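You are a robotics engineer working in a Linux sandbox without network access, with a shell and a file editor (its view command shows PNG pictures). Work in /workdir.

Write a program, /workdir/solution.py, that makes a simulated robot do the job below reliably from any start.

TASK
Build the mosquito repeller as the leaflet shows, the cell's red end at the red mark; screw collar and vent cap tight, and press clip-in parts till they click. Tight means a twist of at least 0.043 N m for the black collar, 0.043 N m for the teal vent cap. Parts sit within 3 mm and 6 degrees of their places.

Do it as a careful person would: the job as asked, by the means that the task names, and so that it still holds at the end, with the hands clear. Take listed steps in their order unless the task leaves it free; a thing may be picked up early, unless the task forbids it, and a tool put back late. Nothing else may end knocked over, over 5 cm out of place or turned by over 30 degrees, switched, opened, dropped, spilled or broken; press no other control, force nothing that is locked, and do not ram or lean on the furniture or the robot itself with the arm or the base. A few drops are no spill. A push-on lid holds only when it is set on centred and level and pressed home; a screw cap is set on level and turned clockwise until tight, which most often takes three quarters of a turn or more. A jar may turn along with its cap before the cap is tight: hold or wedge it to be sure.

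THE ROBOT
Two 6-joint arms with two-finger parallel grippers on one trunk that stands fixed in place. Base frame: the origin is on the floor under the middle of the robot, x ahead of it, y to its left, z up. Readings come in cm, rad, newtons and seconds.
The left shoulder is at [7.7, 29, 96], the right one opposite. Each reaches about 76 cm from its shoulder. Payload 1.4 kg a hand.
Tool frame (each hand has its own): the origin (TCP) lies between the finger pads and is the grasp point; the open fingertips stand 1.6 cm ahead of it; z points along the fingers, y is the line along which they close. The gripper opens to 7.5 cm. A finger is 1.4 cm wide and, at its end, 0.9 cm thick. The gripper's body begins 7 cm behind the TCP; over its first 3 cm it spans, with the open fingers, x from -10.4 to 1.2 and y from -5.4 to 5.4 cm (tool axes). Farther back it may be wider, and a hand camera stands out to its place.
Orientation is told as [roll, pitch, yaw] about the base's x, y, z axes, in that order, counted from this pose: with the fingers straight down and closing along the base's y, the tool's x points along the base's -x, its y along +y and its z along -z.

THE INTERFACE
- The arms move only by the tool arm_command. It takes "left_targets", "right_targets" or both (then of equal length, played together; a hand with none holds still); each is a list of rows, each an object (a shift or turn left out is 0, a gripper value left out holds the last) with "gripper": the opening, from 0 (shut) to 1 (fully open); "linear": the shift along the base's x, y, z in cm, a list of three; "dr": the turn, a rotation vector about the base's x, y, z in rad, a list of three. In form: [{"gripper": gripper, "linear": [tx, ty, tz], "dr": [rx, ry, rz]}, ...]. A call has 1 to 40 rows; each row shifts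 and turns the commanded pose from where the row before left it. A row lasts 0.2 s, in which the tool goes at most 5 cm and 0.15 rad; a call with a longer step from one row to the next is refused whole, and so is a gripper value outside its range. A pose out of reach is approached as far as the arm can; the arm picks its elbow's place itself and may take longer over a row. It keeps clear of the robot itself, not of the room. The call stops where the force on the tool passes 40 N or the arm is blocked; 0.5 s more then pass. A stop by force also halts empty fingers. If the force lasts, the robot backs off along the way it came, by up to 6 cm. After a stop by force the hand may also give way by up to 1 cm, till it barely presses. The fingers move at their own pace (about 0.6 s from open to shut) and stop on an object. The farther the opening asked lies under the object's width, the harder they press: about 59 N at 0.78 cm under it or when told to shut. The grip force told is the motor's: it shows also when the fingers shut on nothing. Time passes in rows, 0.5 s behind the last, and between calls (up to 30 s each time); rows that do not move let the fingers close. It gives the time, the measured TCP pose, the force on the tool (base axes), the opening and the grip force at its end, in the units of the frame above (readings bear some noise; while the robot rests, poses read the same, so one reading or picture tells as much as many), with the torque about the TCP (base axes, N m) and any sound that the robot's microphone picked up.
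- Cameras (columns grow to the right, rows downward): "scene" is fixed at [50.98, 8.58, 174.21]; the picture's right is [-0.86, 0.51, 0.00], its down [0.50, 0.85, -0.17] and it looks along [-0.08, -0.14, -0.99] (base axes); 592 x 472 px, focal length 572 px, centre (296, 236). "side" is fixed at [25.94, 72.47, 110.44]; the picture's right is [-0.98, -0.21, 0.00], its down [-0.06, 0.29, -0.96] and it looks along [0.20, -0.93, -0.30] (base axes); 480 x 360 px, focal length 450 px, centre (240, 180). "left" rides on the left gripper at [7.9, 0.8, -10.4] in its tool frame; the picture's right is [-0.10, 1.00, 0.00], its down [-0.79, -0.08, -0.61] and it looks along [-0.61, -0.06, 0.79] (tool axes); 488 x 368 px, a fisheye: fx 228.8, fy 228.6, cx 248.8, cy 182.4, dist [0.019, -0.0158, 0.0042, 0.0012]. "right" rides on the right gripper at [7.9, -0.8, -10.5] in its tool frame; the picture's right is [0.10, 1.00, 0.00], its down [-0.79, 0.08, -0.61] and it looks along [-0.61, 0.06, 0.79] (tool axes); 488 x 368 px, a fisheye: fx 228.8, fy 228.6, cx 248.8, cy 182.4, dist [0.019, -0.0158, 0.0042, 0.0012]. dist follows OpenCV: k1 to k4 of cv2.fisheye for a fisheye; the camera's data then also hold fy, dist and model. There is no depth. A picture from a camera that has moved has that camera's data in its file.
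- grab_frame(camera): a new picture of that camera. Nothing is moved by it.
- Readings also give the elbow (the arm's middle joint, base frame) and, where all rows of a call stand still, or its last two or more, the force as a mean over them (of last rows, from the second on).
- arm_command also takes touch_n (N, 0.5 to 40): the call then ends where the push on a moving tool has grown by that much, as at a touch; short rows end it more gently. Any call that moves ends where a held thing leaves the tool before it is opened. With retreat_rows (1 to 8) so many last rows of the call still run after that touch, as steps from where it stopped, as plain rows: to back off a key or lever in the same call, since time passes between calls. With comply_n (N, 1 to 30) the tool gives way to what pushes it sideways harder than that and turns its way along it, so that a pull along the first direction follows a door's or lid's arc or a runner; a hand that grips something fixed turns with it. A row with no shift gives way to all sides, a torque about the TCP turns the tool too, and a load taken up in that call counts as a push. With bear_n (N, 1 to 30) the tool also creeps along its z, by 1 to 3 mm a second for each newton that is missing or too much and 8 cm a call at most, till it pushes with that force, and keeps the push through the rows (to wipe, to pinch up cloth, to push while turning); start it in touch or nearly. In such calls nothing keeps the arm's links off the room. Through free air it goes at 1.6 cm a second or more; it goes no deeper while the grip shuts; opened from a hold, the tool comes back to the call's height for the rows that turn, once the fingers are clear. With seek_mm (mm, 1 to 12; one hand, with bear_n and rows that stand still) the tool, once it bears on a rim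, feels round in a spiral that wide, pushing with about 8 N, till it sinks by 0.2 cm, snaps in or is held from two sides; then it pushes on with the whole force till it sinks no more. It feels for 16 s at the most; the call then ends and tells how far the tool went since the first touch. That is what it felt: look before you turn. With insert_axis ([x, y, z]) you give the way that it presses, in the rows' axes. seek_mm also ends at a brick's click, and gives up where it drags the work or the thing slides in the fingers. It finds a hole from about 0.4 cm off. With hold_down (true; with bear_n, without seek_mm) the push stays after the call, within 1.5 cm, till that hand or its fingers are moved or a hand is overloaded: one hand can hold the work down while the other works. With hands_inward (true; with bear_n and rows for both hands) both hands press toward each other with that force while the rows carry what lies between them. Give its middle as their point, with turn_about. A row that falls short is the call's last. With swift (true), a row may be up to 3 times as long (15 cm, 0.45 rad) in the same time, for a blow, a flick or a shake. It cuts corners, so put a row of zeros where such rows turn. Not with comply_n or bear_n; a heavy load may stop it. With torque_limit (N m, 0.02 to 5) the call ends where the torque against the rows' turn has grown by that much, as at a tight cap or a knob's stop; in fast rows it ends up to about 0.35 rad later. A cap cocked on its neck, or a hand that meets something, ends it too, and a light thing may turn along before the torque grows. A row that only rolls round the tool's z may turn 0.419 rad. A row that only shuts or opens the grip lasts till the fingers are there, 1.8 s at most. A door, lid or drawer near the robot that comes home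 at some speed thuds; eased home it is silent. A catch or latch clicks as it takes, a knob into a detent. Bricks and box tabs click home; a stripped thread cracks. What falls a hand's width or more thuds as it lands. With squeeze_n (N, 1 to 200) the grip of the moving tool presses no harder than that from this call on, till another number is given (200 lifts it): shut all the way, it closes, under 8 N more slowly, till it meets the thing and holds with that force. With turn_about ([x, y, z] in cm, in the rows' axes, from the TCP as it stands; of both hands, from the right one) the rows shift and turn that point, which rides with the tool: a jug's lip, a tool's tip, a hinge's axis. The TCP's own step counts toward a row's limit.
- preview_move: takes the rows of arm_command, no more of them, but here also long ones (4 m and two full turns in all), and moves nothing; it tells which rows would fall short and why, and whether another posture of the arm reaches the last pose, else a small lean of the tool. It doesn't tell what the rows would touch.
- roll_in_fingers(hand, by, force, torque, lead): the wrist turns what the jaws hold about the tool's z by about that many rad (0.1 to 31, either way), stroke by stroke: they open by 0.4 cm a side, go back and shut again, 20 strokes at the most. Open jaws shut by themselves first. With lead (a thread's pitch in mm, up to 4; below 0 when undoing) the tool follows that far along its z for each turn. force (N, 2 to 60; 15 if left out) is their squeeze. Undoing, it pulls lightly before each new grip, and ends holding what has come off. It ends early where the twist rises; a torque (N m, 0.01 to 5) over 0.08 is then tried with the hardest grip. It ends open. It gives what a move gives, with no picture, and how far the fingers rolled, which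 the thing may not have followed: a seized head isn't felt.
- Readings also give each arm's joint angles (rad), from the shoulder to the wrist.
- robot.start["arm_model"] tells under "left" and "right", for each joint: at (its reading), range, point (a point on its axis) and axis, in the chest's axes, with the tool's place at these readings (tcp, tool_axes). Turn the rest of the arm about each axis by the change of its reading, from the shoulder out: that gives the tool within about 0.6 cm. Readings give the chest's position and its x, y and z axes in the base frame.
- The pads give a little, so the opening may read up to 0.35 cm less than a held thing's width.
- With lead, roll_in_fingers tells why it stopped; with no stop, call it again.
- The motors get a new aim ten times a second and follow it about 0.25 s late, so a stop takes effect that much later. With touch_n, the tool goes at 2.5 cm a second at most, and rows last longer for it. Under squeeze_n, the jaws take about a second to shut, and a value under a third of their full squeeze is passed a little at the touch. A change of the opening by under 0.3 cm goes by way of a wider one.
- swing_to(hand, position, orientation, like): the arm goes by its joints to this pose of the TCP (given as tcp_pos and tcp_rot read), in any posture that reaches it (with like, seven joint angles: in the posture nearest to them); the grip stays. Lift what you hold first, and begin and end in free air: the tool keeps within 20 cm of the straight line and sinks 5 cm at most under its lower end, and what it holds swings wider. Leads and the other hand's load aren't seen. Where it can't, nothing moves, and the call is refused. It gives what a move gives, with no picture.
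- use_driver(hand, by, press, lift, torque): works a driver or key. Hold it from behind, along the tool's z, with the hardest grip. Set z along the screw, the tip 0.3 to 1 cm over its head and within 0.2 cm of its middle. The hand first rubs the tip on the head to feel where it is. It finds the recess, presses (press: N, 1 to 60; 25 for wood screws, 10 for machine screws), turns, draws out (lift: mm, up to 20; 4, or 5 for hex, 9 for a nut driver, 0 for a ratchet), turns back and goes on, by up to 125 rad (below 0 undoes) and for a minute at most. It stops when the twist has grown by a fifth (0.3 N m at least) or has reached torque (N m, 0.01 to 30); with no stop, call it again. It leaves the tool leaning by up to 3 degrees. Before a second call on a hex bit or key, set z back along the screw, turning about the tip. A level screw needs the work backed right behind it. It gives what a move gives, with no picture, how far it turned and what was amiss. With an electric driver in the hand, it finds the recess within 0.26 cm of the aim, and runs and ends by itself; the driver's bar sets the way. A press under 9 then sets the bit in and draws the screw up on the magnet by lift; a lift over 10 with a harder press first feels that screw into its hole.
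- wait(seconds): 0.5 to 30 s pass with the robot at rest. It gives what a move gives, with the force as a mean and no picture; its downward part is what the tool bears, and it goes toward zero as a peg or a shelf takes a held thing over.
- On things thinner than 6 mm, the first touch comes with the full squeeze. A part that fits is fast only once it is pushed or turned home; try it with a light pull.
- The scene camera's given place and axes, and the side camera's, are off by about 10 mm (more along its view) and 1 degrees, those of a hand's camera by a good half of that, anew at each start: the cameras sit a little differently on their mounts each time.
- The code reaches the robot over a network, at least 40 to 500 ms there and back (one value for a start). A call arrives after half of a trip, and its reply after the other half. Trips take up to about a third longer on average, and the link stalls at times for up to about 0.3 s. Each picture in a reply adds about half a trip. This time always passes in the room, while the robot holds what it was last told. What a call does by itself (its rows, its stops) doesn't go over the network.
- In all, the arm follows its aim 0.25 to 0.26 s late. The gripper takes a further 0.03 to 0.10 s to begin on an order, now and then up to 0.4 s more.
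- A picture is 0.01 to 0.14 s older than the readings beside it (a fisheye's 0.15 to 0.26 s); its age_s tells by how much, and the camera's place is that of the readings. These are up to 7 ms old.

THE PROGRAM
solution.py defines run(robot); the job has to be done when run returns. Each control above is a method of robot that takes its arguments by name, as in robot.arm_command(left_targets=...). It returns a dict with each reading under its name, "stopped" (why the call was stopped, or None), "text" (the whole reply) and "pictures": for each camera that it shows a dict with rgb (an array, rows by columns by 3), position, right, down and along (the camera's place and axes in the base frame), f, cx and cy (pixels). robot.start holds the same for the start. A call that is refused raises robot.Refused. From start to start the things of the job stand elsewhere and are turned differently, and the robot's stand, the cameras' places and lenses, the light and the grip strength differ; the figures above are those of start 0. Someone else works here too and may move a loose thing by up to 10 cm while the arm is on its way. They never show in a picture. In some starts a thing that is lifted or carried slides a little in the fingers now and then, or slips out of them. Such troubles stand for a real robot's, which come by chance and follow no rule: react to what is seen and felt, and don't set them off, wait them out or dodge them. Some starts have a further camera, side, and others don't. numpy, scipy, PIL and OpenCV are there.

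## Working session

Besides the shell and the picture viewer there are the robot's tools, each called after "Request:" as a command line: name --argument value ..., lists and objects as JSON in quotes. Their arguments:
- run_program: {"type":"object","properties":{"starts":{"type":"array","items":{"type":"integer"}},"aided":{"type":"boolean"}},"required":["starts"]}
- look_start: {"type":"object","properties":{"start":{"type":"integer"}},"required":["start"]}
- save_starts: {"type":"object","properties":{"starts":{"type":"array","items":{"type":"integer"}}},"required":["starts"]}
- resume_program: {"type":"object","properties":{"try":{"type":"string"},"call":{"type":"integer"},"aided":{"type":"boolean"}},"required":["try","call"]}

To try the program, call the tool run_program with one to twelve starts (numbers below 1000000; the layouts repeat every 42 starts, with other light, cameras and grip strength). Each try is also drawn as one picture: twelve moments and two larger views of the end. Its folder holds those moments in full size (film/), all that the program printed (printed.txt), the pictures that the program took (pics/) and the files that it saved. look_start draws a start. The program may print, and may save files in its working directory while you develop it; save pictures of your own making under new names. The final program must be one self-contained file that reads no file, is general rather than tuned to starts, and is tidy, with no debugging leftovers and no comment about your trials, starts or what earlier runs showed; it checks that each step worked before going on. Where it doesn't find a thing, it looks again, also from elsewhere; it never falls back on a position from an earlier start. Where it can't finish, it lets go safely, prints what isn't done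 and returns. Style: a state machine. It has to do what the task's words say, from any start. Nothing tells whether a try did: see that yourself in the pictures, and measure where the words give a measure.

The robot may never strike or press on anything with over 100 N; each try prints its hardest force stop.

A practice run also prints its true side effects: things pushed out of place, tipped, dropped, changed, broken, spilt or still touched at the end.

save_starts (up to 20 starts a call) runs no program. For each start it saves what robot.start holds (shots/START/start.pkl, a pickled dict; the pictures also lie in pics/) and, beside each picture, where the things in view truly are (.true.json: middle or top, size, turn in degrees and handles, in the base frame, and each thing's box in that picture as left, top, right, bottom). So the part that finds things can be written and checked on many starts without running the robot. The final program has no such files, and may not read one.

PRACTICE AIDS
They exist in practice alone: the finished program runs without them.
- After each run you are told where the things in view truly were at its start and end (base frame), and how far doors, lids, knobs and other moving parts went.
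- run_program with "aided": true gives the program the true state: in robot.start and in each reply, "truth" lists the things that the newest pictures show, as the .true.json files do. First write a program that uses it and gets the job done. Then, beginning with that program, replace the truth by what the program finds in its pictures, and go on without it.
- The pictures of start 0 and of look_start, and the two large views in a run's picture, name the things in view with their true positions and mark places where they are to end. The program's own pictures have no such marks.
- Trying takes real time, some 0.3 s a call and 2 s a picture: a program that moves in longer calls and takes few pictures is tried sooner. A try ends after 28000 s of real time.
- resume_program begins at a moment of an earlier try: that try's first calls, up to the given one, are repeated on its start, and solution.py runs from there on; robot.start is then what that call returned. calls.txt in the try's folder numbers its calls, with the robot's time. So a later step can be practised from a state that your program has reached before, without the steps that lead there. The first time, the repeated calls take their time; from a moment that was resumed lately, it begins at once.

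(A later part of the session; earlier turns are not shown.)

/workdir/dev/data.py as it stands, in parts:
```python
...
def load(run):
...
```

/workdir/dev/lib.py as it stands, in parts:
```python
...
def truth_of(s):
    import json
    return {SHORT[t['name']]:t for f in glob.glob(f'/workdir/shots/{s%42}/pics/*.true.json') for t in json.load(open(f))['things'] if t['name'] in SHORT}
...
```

```bash
cd /workdir; cat src/h_find.py dev/lib.py dev/data.py dev/t10.py solution.py
```

```text
# ---------------------------------------------------------------- finding parts

RESTING = spread(0.3, 0.3, 0.04, 0.008, 0.008, 0.2)
LEANING = spread(0.3, 0.3, 0.3, 0.2, 0.2, 0.2)


def on_pad(pad, X, inset=0.0):
    return (np.abs(X[..., :2] - pad.T[:2, 3]) < PAD_HALF - inset).all(-1)


def laid(shape, R, middle, level):
    """Poses with attitudes R, the shape's middle over given points and its lowest point at a level."""
    T = pose(R, middle - R @ shape.middle)
    T[..., 2, 3] = level - (R[..., 2, :] @ shape.corners.T).min(-1)
    return T


def trust(view, X):
    return np.minimum(1.0, (22 / norm(X - view.eye, axis=-1)) ** 2)


class Search:
    """Looks for one part in some views: colour tells where, and edges tell exactly how it lies."""

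    def __init__(self, name, views, scene):
        self.name, self.shape, self.part = name, SHAPES[name], PARTS[name]
        self.scene = [thing for thing in scene if thing.name != name]
        self.pad = next(thing for thing in scene if thing.name == "pad")
        parts = [thing for thing in self.scene if thing.name in PARTS]
        leaflet = [thing for thing in scene if thing.name == "leaflet"]
        self.all = [(view, blanked, blanked.without(leaflet)) for view in views for blanked in [view.without(parts)]]
        self.near = self.all
        skin = self.shape.skin[self.shape.skin[:, 7] != UNKNOWN]
        self.skin = skin[np.random.default_rng(0).permutation(len(skin))[:100]]

    def peaks(self, grid, count):
        """Where on the table the views agree that there is something of the part's colour."""
        level = np.where(on_pad(self.pad, grid), PAD_TOP, 0)
        size = np.sort(np.ptp(self.shape.corners, axis=0))
        score = -1
        for height in (0.5 * size[0], min(2, 0.7 * np.ptp(self.shape.corners[:, 2]))):
            X = grid + (level + height)[..., None] * EZ
            votes, voters = 0, 0.2
            for _, _, view in self.all:
                uv, weight = view.project(X), trust(view, X)
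                votes, voters = votes + weight * view.likeness(uv, self.shape.colour), voters + weight * view.shows(uv)
            score = np.maximum(score, votes / voters)
        score, peaks = cv2.GaussianBlur(score, (0, 0), 0.25 * size[1] / (grid[1, 0, 0] - grid[0, 0, 0])), []
        while len(peaks) < count and score.max() > (0 if peaks else -0.2):
            peaks.append(grid.reshape(-1, 3)[score.argmax()])
            score[norm(grid - peaks[-1], axis=-1) < self.shape.radius + 0.5] = -1
        return peaks

    def focus(self, point):
        order = np.argsort([norm(view.eye - point) + 99 * ~view.shows(view.project(point + 2 * EZ)) for _, view, _ in self.all])
        self.near = [self.all[k] for k in order[:4]]

    def scores(self, poses, edges=1.0):
        """For many poses: how well skin colours and edges fit, on average over the views."""
        turn, shift = np.swapaxes(poses[:, :3, :3], 1, 2), poses[:, None, :3, 3]
        X, normals = self.skin[:, :3] @ turn + shift, self.skin[:, 3:6] @ turn
        total = weights = 0
        for _, view, coloured in self.near:
            facing = np.maximum(normals @ unit(view.eye - X[0].mean(0)), 0)
            score = 4 * (coloured.likeness(view.project(X), self.skin[:, 7].astype(int)) * facing) @ self.skin[:, 6] / self.skin[:, 6].sum()
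            if edges:
                eyes = ((view.eye - shift) @ poses[:, :3, :3])[:, 0]
                points, along, _, _, _, shown = self.shape.outline(eyes, 1 + len(self.shape.edges) // 110)
                uv = view.project(points @ turn + shift)
                tangent = view.project((points + 0.05 * along) @ turn + shift) - uv
                score += 2 * edges * (view.edginess(uv, tangent) * shown).mean(1)
            total, weights = total + trust(view, X[0, 0]) * score, weights + trust(view, X[0, 0])
        return total / weights

    def climb(self, poses, starts, sigma, plan):
        """A random search that narrows down; plan gives, for each round, tries and the weight of edges."""
        rng, best = np.random.default_rng(0), np.atleast_2d(starts)
        for k, (count, edges) in enumerate(plan):
            tries = np.vstack([best, best[rng.integers(len(best), size=count)] + rng.normal(size=(count, len(sigma))) * sigma * 0.6 ** k])
            scores = self.scores(poses(tries), edges)
            best = tries[np.argsort(-scores)[:max(3, count // 12)]]
        return scores.max(), poses(best)[0]

    def resting(self, rest, point, level, near):
        def poses(p):
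            return laid(self.shape, about(2, p[:, 2]) @ rest, np.c_[p[:, :2], 0 * p[:, 0]], level)
        plain = self.part.turns == 0 and abs(rest[2, 2]) > 0.99
        starts = np.c_[np.tile(point[:2], (24, 1)), np.arange(24) * np.pi / 12]
        plan = [(40, 0), (30, 0), (20, 1)] if plain else [(240, 0), (120, 0), (80, 1), (50, 1), (40, 1)]
        return self.climb(poses, starts, np.array([near, near, 0.3]), plan)

    def guesses(self, peak):
        """Poses around a peak that fit: (score, pose, covariance, how odd it would be)."""
        near = 0.3 + 0.15 * self.shape.radius
        levels = [TABLE] * int(~on_pad(self.pad, peak, 2 * near)) + [TABLE + PAD_TOP] * int(on_pad(self.pad, peak, -2 * near))
        found = [(*self.resting(rest, peak, level, near), RESTING, 0.06 * (k > 0) + 0.06 * (rest[2, 2] < -0.9))
                 for (k, rest), level in product(enumerate(self.part.rests), levels)]
        found.sort(key=lambda guess: guess[3] - guess[0])
        found = found[:3]
        if self.name != "foot" and on_pad(self.pad, peak, -self.shape.radius - 1) and not on_pad(self.pad, peak, self.shape.radius):
            def poses(p):
                R = Rotation.from_rotvec(p[:, 3:]).as_matrix()
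                return pose(R, p[:, :3] - R @ self.shape.middle)
            for T in (found[0][1], laid(self.shape, self.part.rests[0], peak, TABLE + 0.6)):
                start = np.r_[apply(T, self.shape.middle), rotation_vector(T[:3, :3])]
                plan = [(300, 0), (200, 0), (120, 1), (80, 1), (60, 1)]
                found.append((*self.climb(poses, start, np.array([0.4] * 3 + [0.4, 0.4, 0.6]), plan), LEANING, 0.12))
        best = max(guess[0] for guess in found)
        return [(like, cov, odd + 0.06 * (cov is LEANING and like[2, 2] < -0.3))
                for score, T, cov, odd in found if score > best - 0.2 for like in self.lookalikes(T, cov is LEANING)]

    def lookalikes(self, T, leaning):
        """Poses that fill nearly the same space."""
        turns = about(2, np.arange(4) * QUARTER if self.name in ("shell", "refill") else [0, np.pi][:1 + (self.name == "foot")])
        if self.name != "cover" and (leaning or abs(T[2, 2]) < 0.2):
            turns = [*turns, *(INVERTED @ turns)]
        return [T @ pose(turn, self.shape.middle - turn @ self.shape.middle) for turn in turns]

    def trial(self, T, cov, odd):
        thing, views = Thing(self.name, T, cov), [view for view, _, _ in self.near]
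        edges = refine(thing, views, self.scene)
        return thing, edges, colour_match(thing, [view for _, _, view in self.near], self.scene), odd

    def rated(self, trials):
        """The trials' things with their ratings, best first."""
        most_edges, most_area = (max(1, *(trial[k][1] for trial in trials)) for k in (1, 2))
        for thing, edges, colour, odd in trials:
            thing.rating = 1.3 * (edges[0] - 0.35 * edges[1]) / most_edges + colour[0] / most_area - odd
        return sorted((trial[0] for trial in trials), key=lambda thing: -thing.rating)

    def run(self, grid):
        """Candidates over a grid of table points, best first."""
        found = []
        if self.part.hollow:
            hollow = self.pad.T[:3, 3] + [*self.part.hollow[:2], 0]
            if norm(grid - hollow, axis=-1).min() < 1:
                self.focus(hollow)
                T = self.resting(self.part.rests[0], hollow, TABLE + PAD_TOP - self.part.hollow[2], 0.03)[1]
                found = self.rated([self.trial(T, spread(0.1, 0.1, 0.04, 0.03, 0.03, 0.2), -0.15)])
        for peak in self.peaks(grid, 3):
            if max((thing.rating for thing in found), default=0) > 0.7:
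                break
            self.focus(peak)
            found += self.rated([self.trial(*guess) for guess in self.guesses(peak)])
        return sorted(found, key=lambda thing: -thing.rating)


def colour_match(thing, views, scene):
    """The summed likeness of a thing's visible skin, and that skin's area (px)."""
    skins = [(view, *view.skin(thing, scene)) for view in views]
    return np.sum([(view.likeness(uv, colours) @ area, area.sum()) for view, uv, colours, area in skins], 0)


def turned_to_tabs(ring, views):
    """The ring's pose with its x through the two silver tabs, which are bluer than the rest."""
    turns = about(2, np.arange(72) * np.pi / 72)
    X = apply(ring.T, np.array([(r, y, 2.2) for r in (-1.15, -0.9, 0.9, 1.15) for y in (-0.08, 0.08)]) @ turns.transpose(0, 2, 1))
    score = np.zeros(len(turns))
    for view in views:
        if unit(view.eye - ring.middle) @ ring.T[:3, 2] > 0.3:
            uv = view.project(X)
            blue = view.sample(uv) @ [-1, 0, 1] / (view.sample(uv).sum(-1) + 10)
            shown = view.shows(uv)
            score += trust(view, ring.middle) ** 2 * ((blue - np.median(blue[shown]) if shown.any() else 0 * blue) * shown).sum(1)
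    return ring.T @ pose(turns[score.argmax()])


def refine(thing, views, scene, reaches=(4, 3, 2, 2)):
    """Fits one thing to views that stay as they are."""
    if thing.name == "ring":
        prior = thing.cov
        adjust(views, [thing], [thing], scene, reaches[:2])
        thing.T, thing.cov = turned_to_tabs(thing, views), prior
    return adjust(views, [thing], [thing], scene, reaches)[thing.name]
import glob,pickle,os,sys,time
def source(skip=()): return ''.join(open(f).read() for f in sorted(glob.glob('/workdir/src/*.py')) if os.path.basename(f)[0] not in skip)
exec(compile(source(),'/workdir/dev/_joined.py','exec'))
np.set_printoptions(precision=2,suppress=True,linewidth=190)
NAMES=dict(foot='weighted heater foot',cell='green heater cell',refill='amber refill',wick='beige wick',cover='teal cell cover',holder='white wick holder',collar='black collar',shell='white heater shell',ring='brown heating ring',cap='teal vent cap',button='orange button cap',lens='green lamp lens',pad='grey parts pad')
SHORT={v:k for k,v in NAMES.items()}
def start_of(s): return pickle.load(open(f'/workdir/shots/{s}/start.pkl','rb'))
def truth_of(s):
    import json
    return {SHORT[t['name']]:t for f in glob.glob(f'/workdir/shots/{s%42}/pics/*.true.json') for t in json.load(open(f))['things'] if t['name'] in SHORT}
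def pack(p): return {**p,'rgb':cv2.imencode('.png',p['rgb'])[1]}
def unpack(p): return {**p,'rgb':cv2.imdecode(p['rgb'],1)}
def stream(f):
    with open(f,'rb') as h:
        while True:
            try: yield pickle.load(h)
            except EOFError: return
def tile(ims,cols):
    h=max(i.shape[0] for i in ims);w=max(i.shape[1] for i in ims)
    M=np.zeros((h*((len(ims)+cols-1)//cols),w*cols,3),np.uint8)
    for k,i in enumerate(ims): M[k//cols*h:k//cols*h+i.shape[0],k%cols*w:k%cols*w+i.shape[1]]=i
    return M
def save(f,im): cv2.imwrite('/workdir/v/'+f,im[...,::-1])
def draw(v,things,z=1,scene=None,at=None,size=None,gain=1,dots=True):
    im=np.clip(v.image*gain*(.6+.4*v.free[...,None]),0,255).astype(np.uint8);o=np.zeros(2)
    if at is not None: o=np.array(at)-size/2/z
    im=cv2.warpAffine(im,np.array([[z,0,-o[0]*z],[0,z,-o[1]*z]],float),(size,size) if size else (int(im.shape[1]*z),int(im.shape[0]*z)),flags=cv2.INTER_CUBIC)
    for t in things if dots else ():
        for u in v.contour(t,things if scene is None else scene)[1]: cv2.circle(im,tuple(np.round((u-o)*z*16).astype(int)),10,(255,0,255),-1,cv2.LINE_AA,4)
    return im
class Fake:
    def __init__(s,st): s.start=st
from lib import *
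RUNS=sorted(glob.glob('/workdir/runs/009_*')+glob.glob('/workdir/runs/010_*'))
def load(run):
    R=list(stream(run+'/views.pkl'));head=R[0];s=int(run.split('start')[-1]);V=[]
    H={};pad=Thing('pad',head['pad'])
    for n in('left','right'):
        h=Hand.__new__(Hand);Arm.__init__(h,Fake(head['start']),n);h.mount=head['mount'][n];h.white=np.ones(3);H[n]=h
    for r in R[1:]:
        h=H[r['hand']];h.width=r['width'];h.observe(r['u']);h.cal.side=r['side'];v=h.view_of(unpack(r['pic']));v.tag,v.hand=r['tag'],r['hand'];e=v.T;v.ok=h.locate(v,[pad],[]);v.innov=gap(v.T,e);V.append(v)
    tr=truth_of(s);T={'pad':Thing('pad',head['pad'])}
    for k,t in tr.items():
        c=np.array(t['centre'])+head['off'];t['c']=c
        if k=='cell': T[k]=Thing(k,pose(about(1,np.pi/2),c-[3.25,0,0]))
        elif k!='pad' and t['tilt']==0: T[k]=Thing(k,pose(about(2,np.radians(t['yaw'])),[c[0],c[1],t['foot_top_z'][0]]))
    return s,head,V,T,tr
def cached(run):
    f=run+'/cache.pkl'
    if not os.path.exists(f):
        s,head,V,T,tr=load(run);things=list(T.values());own=[(v.T,v.cov) for v in V]
        for t in things: t.cov=spread(.05,.05,.03,.005,.005,.02)
        for v in V: v.cov=spread(*[.3]*3,*[.01]*3)
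        adjust(V,things,V+things[1:],things,(7,5,4,3,2,2))
        for v,o in zip(V,own): v.own=o;v.image=v.image.astype(np.float16)
        pickle.dump((s,head,V,{k:t.T for k,t in T.items()},tr),open(f,'wb'))
    s,head,V,T,tr=pickle.load(open(f,'rb'))
    for v in V: v.image=v.image.astype(np.float32)
    return s,head,V,{k:Thing(k,t) for k,t in T.items()},tr
def closeup(v,X,size,n=260,things=(),gain=None):
    z=unit(X-v.eye);r=unit(np.cross(z,EZ));dn=np.cross(z,r);a,b=np.meshgrid(*[np.linspace(-size,size,n)]*2)
    uv=v.project(X+a[...,None]*r+b[...,None]*dn).astype(np.float32);im=cv2.remap(v.image,uv,None,cv2.INTER_CUBIC)
    im=np.clip(im*(gain or 230/np.percentile(im,99)),0,255).astype(np.uint8)
    for t in things:
        P=v.contour(t,things)[0]-v.eye;P=P*(norm(X-v.eye)/(P@z))[:,None]
        for p in P: cv2.circle(im,tuple(np.round((np.array([p@r,p@dn])/size+1)/2*(n-1)*16).astype(int)),12,(255,0,255),-1,cv2.LINE_AA,4)
    return im
def ready(run):
    s,head,V,T,tr=cached(run if run[0]=='/' else glob.glob(f'/workdir/runs/0[01][09]_start{run}')[0]);pad=T['pad'];scene=[Thing('trunk',np.eye(4)),Thing('leaflet',pose(about(1,-.94),(12.8,9.5,0)),base=pad),pad]
    for h in('left','right'):
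        W=[np.median(v.sample(v.skin(pad,scene)[0]),0) for v in V if v.hand==h and v.tag=='survey']
        for v in V:
            v.maps={}
            if v.hand==h: v.white=np.median(W,0)
    return s,V,T,tr,scene
from data import *
def err(t,tr):
    k=t.name;T=t.T;tilt=np.degrees(np.arccos(np.clip(T[2,2],-1,1)));e=(t.middle-tr['c'])*10
    dt=tilt-(90 if k=='cell' else tr['tilt']);dy=0
    if k=='cell': dy=np.degrees(np.arctan2(T[1,2],T[0,2]))
    elif PARTS[k].turns and tr['tilt']<40: dy=np.degrees(wrap(np.arctan2(T[1,0],T[0,0])-np.radians(tr['yaw']+90*(k=='ring')),2*np.pi/PARTS[k].turns))
    return e,dt,dy
if __name__=='__main__':
  for run in RUNS[int(sys.argv[1])::2]:
    s,V,T,tr,scene=ready(run);t0=time.time();out=[];c=T['pad'].T[:2,3];G=table_grid(c-[15,30],c+[12,40],.4)
    for k in PARTS:
        S=[v for v in V if v.tag in('survey',k)];close='*'*any(v.tag==k for v in V)
        r=Search(k,S,scene).run(G)
        if not r: out.append(f'{k}:NONE');continue
        t=r[0];scene.append(t);e,dt,dy=err(t,tr[k]);bad=norm(e)>3.5 or abs(dt)>7 or abs(dy)>8
        out.append(f"{k[:3]}{close}{t.rating:.2f}"+(f"!!{e.round()} {dt:.0f}/{tr[k]['tilt']} {dy:.0f}" if bad else ''))
    print(s,f'{time.time()-t0:.0f}s',' '.join(out),flush=True)
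import os,sys
os.environ['OMP_NUM_THREADS']=os.environ['OPENBLAS_NUM_THREADS']='1'
sys.path.insert(0,'/workdir/dev')
from lib import *
def run(robot):
    f=open('log.txt','w');P=lambda *a:print(*a,file=f,flush=True);out=open('views.pkl','wb')
    s=int(os.getcwd().split('start')[-1]);tr=truth_of(s)
    H=[Hand(robot,n) for n in('left','right')]
    V=[h.view_of(robot.start['pictures'][h.name]) for h in H]+[View(robot.start['pictures']['scene'])]
    G=table_grid((25,-35),(65,20),1)
    tot=cv2.GaussianBlur(sum(cv2.dilate(pad_evidence(v,G.reshape(-1,3)).reshape(G.shape[:2]),np.ones((5,5))) for v in V),(0,0),1.5)
    pad=Thing('pad',pose(t=G.reshape(-1,3)[tot.argmax()]));off=np.r_[pad.T[:2,3]-tr['pad']['centre'][:2],0]
    pickle.dump(dict(pad=pad.T,off=off,mount={h.name:h.mount for h in H},start={k:v for k,v in robot.start.items() if k!='pictures'},pics={k:pack(p) for k,p in robot.start['pictures'].items()}),out)
    boxes=[Thing('x',pose(t=np.array(t['centre'])+off),shape=Shape(0,5).box(-np.array([r,r,r*.5+1]),np.array([r,r,t['foot_top_z'][1]-t['centre'][2]]))) for k,t in tr.items() if k!='pad' for r in [norm(t['size'][:2])/2 if k not in('wick',) else 1]]
    def look(h,point,d,relief,tag,**k):
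        T,c=h.vantage(point,d,relief,**k)
        if c>100: return P('no vantage',tag)
        h.travel(T,relief);h.read(robot.wait(seconds=.5))
        p=robot.grab_frame(camera=h.name)['pictures'][h.name];v=h.view_of(p);e=v.T;sg=np.sqrt(np.diag(v.cov))
        ok=h.locate(v,[pad],[]);g=gap(v.T,e)
        P(h.name,tag,round(c,1),ok,g*[10,10,10,57,57,57],sg*[10,10,10,57,57,57],'miss',gap(e,T@h.mount)[:3])
        pickle.dump(dict(pic=pack(p),hand=h.name,tag=tag,T=v.T,cov=v.cov,ok=ok,u=h.u,side=h.cal.side,width=h.width,expected=e),out)
    c=pad.T[:3,3];wide=Relief([pad],9.5);near=Relief([pad]+boxes)
    L,R=H;L.park(wide)
    for h,o,spots in((R,L,[((0,-8),0),((2,-20),-.6),((0,-2),.5),((3,-16),.4)]),(L,R,[((0,8),0),((0,26),.3),((0,2),-.4),((3,20),-.7)])):
        for d,b in spots: look(h,c+[*d,0],31,wide,'survey',bearing=b)
        for k,t in tr.items():
            X=np.array(t['centre'])+off
            if k=='pad' or norm(X-h.chain.base)>norm(X-o.chain.base): continue
            odd=t['tilt']>0 and k!='cell'
            if not odd and (s+len(k)+ord(k[0]))%2: continue
            for b in(-.6,.6): look(h,X,19,near,k,bearing=b)
        h.park(wide)
    out.close()
```

View /workdir/start0/pics/000_scene.png

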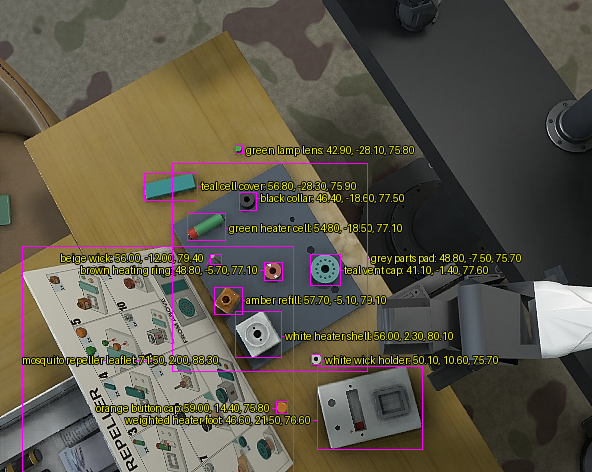

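```bash
cd /workdir; ls v | head -100; cat dev/par.json | head -c 1500; python3 -c "
import json,glob
for f in glob.glob('shots/1/pics/*scene.true.json'):
    d=json.load(open(f))
    for t in d['things']: print({k:v for k,v in t.items() if k!='box'})
    print([k for k in d])
"
```

```text
a.png
b.png
c.png
{"ft": 2.4372768056499696, "fr": 0.40919846077208316, "sx": -3.5603029501521033, "sy": 0.0027551113135658094, "sa": 2.44011432068982, "sb": 2.1344903893090312, "si": 1.8622798937940819, "sj": 1.56963382226211, "bx": 2.2528718239592904, "by": -0.009808415804853811, "bw": 0.9638927831517272, "bl": 3.309465518293153, "py": 3.910525119046913, "pr": 0.18962160637767414, "lx": 5.855653374478721, "ly": 1.9956724159447763, "lr": 0.3840815512250314, "ux": 5.854743862111018, "uy": -2.014400558621593, "ur": 0.591798450523948, "rz": 1.2, "ry": 2.6, "rw": 0.7, "rl": 0.6, "st": 6.834793144878634, "sr": 0.12170602723114157, "so": 1.9826901809081812, "sn": 1.6900355795230588, "sf": 6.2, "sh": 0.6, "sp": 1.0, "spr": 0.17, "wz": 2.7092479299222525, "wh": 1.4267181535729543, "ww": 0.47889185684232793, "rb": 4.255940027102038, "rr": 0.4607643945055566, "rn": 0.902815455248699, "rh": 0.5672176330288624, "cr": 2.4365410183779677, "ch": 0.6423366406233011, "cq": 1.5, "cqr": 0.16, "gr": 1.4207758166015383, "gh": 0.5312652966138196, "gz": 0.4226184535740669, "kr": 1.291943425400173, "kh": 0.47900473708839186, "hr": 0.8375345308430548, "hh": 0.3353495714070714, "hz": 1.381534966018182, "hs": 0.5426171529304074, "br": 0.8193757434250967, "bz": 0.7374463339519588, "bs": 0.46177120845418207, "brr": 0.009063596599740894, "er": 0.5995103212672808, "ez": 0.8220267858664911, "es": 0.28314950965515295, "err": 0.08669464933212938, "vz": 0.6, "vr": 0.1, "cz": 2.1, "padr": 0.0}{'name': 'weighted heater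 foot', 'centre': [34.1, 18.2, 76.6], 'size': [15.2, 10.0, 3.2], 'yaw': 111.0, 'tilt': 0, 'foot_top_z': [75.0, 78.2]}
{'name': 'green heater cell', 'centre': [44.8, -23.5, 77.1], 'size': [1.8, 1.8, 6.5], 'yaw': -90.0, 'tilt': 90, 'foot_top_z': [76.2, 78.0]}
{'name': 'amber refill', 'centre': [27.5, 4.6, 77.7], 'size': [3.6, 3.0, 5.4], 'yaw': -18.0, 'tilt': 0, 'foot_top_z': [75.0, 80.4]}
{'name': 'beige wick', 'centre': [46.0, -17.0, 79.4], 'size': [0.7, 0.7, 8.5], 'yaw': -90.0, 'tilt': 0, 'foot_top_z': [75.2, 83.7]}
{'name': 'teal cell cover', 'centre': [37.3, -33.5, 75.9], 'size': [2.7, 8.8, 1.9], 'yaw': 108.0, 'tilt': 0, 'foot_top_z': [75.0, 76.9]}
{'name': 'white wick holder', 'centre': [48.9, 10.0, 75.7], 'size': [1.7, 1.6, 1.4], 'yaw': -8.0, 'tilt': 0, 'foot_top_z': [75.0, 76.4]}
{'name': 'black collar', 'centre': [30.5, -13.5, 77.5], 'size': [2.7, 2.6, 2.2], 'yaw': 90.0, 'tilt': 0, 'foot_top_z': [76.4, 78.6]}
{'name': 'white heater shell', 'centre': [46.8, -9.7, 80.1], 'size': [5.6, 5.0, 7.4], 'yaw': -165.0, 'tilt': 0, 'foot_top_z': [76.4, 83.8]}
{'name': 'brown heating ring', 'centre': [38.8, -10.7, 77.1], 'size': [2.9, 2.8, 2.2], 'yaw': -90.0, 'tilt': 0, 'foot_top_z': [76.0, 78.2]}
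{'name': 'teal vent cap', 'centre': [37.2, -0.6, 77.6], 'size': [5.0, 4.8, 2.4], 'yaw': -147.0, 'tilt': 0, 'foot_top_z': [76.4, 78.8]}
{'name': 'orange button cap', 'centre': [43.1, 5.8, 75.8], 'size': [1.8, 1.8, 1.6], 'yaw': 127.0, 'tilt': 0, 'foot_top_z': [75.0, 76.6]}
{'name': 'green lamp lens', 'centre': [46.5, -30.8, 75.8], 'size': [1.3, 1.3, 1.6], 'yaw': 176.0, 'tilt': 0, 'foot_top_z': [75.0, 76.6]}
{'name': 'grey parts pad', 'centre': [38.8, -12.5, 75.7], 'size': [29.0, 22.4, 1.4], 'yaw': -90.0, 'tilt': 0, 'foot_top_z': [75.0, 76.4]}
{'name': 'mosquito repeller leaflet', 'centre': [61.5, -3.0, 88.3], 'size': [42.0, 19.3, 26.5], 'yaw': -90.0, 'tilt': 0, 'foot_top_z': [75.0, 101.5]}
['time_s', 'things']
```

```bash
cd /workdir/dev; export OMP_NUM_THREADS=1 OPENBLAS_NUM_THREADS=1; cat > t11.py <<'E'
from lib import *
out=[]
for s in range(42):
    t=truth_of(s)
    if 'foot' not in t: print(s,'no foot');continue
    f=t['foot'];a=np.radians(f['yaw']);c=np.array(f['centre'][:2]);p=c+SOCKET_X*np.array([np.cos(a),np.sin(a)])
    left=[k[:3] for k,v in t.items() if k not in('foot','pad') and v['centre'][1]>t['pad']['centre'][1]+14.5]
    out.append((norm(p-[6,30]),s,norm(p-[6,-30]),c,f['yaw'],np.array(t['pad']['centre'][:2]),left))
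for o in sorted(out,key=lambda o:-o[0])[:20]: print('%.0f s%d R%.0f'%o[:3],*o[3:])
print([round(o[0]) for o in sorted(out,key=lambda o:-o[0])[20:]])
E
python3 t11.py
```

```text
54 s3 R73 [56.  18.1] -162.0 [ 53.8 -12.5] ['hol', 'cap']
51 s38 R69 [51.8 17.7] -174.0 [48.8 -7.5] ['hol', 'but']
49 s28 R65 [51.1 18.1] 119.0 [ 53.8 -12.5] ['hol']
48 s17 R69 [53.7 16.1] -84.0 [ 48.8 -12.5] ['ref', 'hol']
48 s27 R59 [48.9  6.3] -97.0 [ 48.8 -22.5] ['hol', 'she', 'but']
48 s32 R51 [46.5  6.4] 70.0 [ 48.8 -22.5] ['ref', 'hol', 'but']
47 s29 R58 [48.3  5.6] -93.0 [ 48.8 -22.5] ['ref', 'hol', 'cap', 'but']
47 s25 R72 [51.9 21.4] -98.0 [48.8 -7.5] ['hol', 'she', 'rin', 'but']
47 s4 R63 [50.  11.3] -90.0 [ 48.8 -17.5] ['hol', 'rin', 'cap']
47 s33 R60 [45.8 13.8] 151.0 [ 48.8 -17.5] ['hol', 'rin']
46 s40 R61 [49. 10.] -90.0 [ 48.8 -17.5] ['hol', 'rin', 'cap', 'but']
45 s37 R57 [46.4 14. ] 89.0 [ 43.8 -17.5] ['ref', 'cap', 'but']
44 s14 R59 [50.1 14. ] 22.0 [ 48.8 -12.5] []
43 s22 R72 [47.3 24.7] -118.0 [43.8 -7.5] ['hol', 'rin']
42 s10 R55 [46.9 10.2] 7.0 [ 48.8 -12.5] ['rin']
41 s23 R58 [44. 10.] -90.0 [ 43.8 -17.5] ['hol', 'she', 'rin', 'cap', 'but']
41 s26 R62 [43.1 14.6] -122.0 [ 43.8 -12.5] []
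41 s16 R58 [43.4 11. ] -91.0 [ 43.8 -17.5] ['ref', 'hol']
40 s7 R61 [40.6 17.2] -179.0 [ 43.8 -12.5] ['hol', 'rin', 'but']
40 s18 R57 [45.6 13. ] -12.0 [ 43.8 -17.5] ['ref', 'hol', 'cap', 'but']
[40, 39, 39, 39, 39, 38, 38, 38, 38, 35, 35, 35, 34, 33, 32, 32, 32, 30, 30, 30, 29, 26]
```

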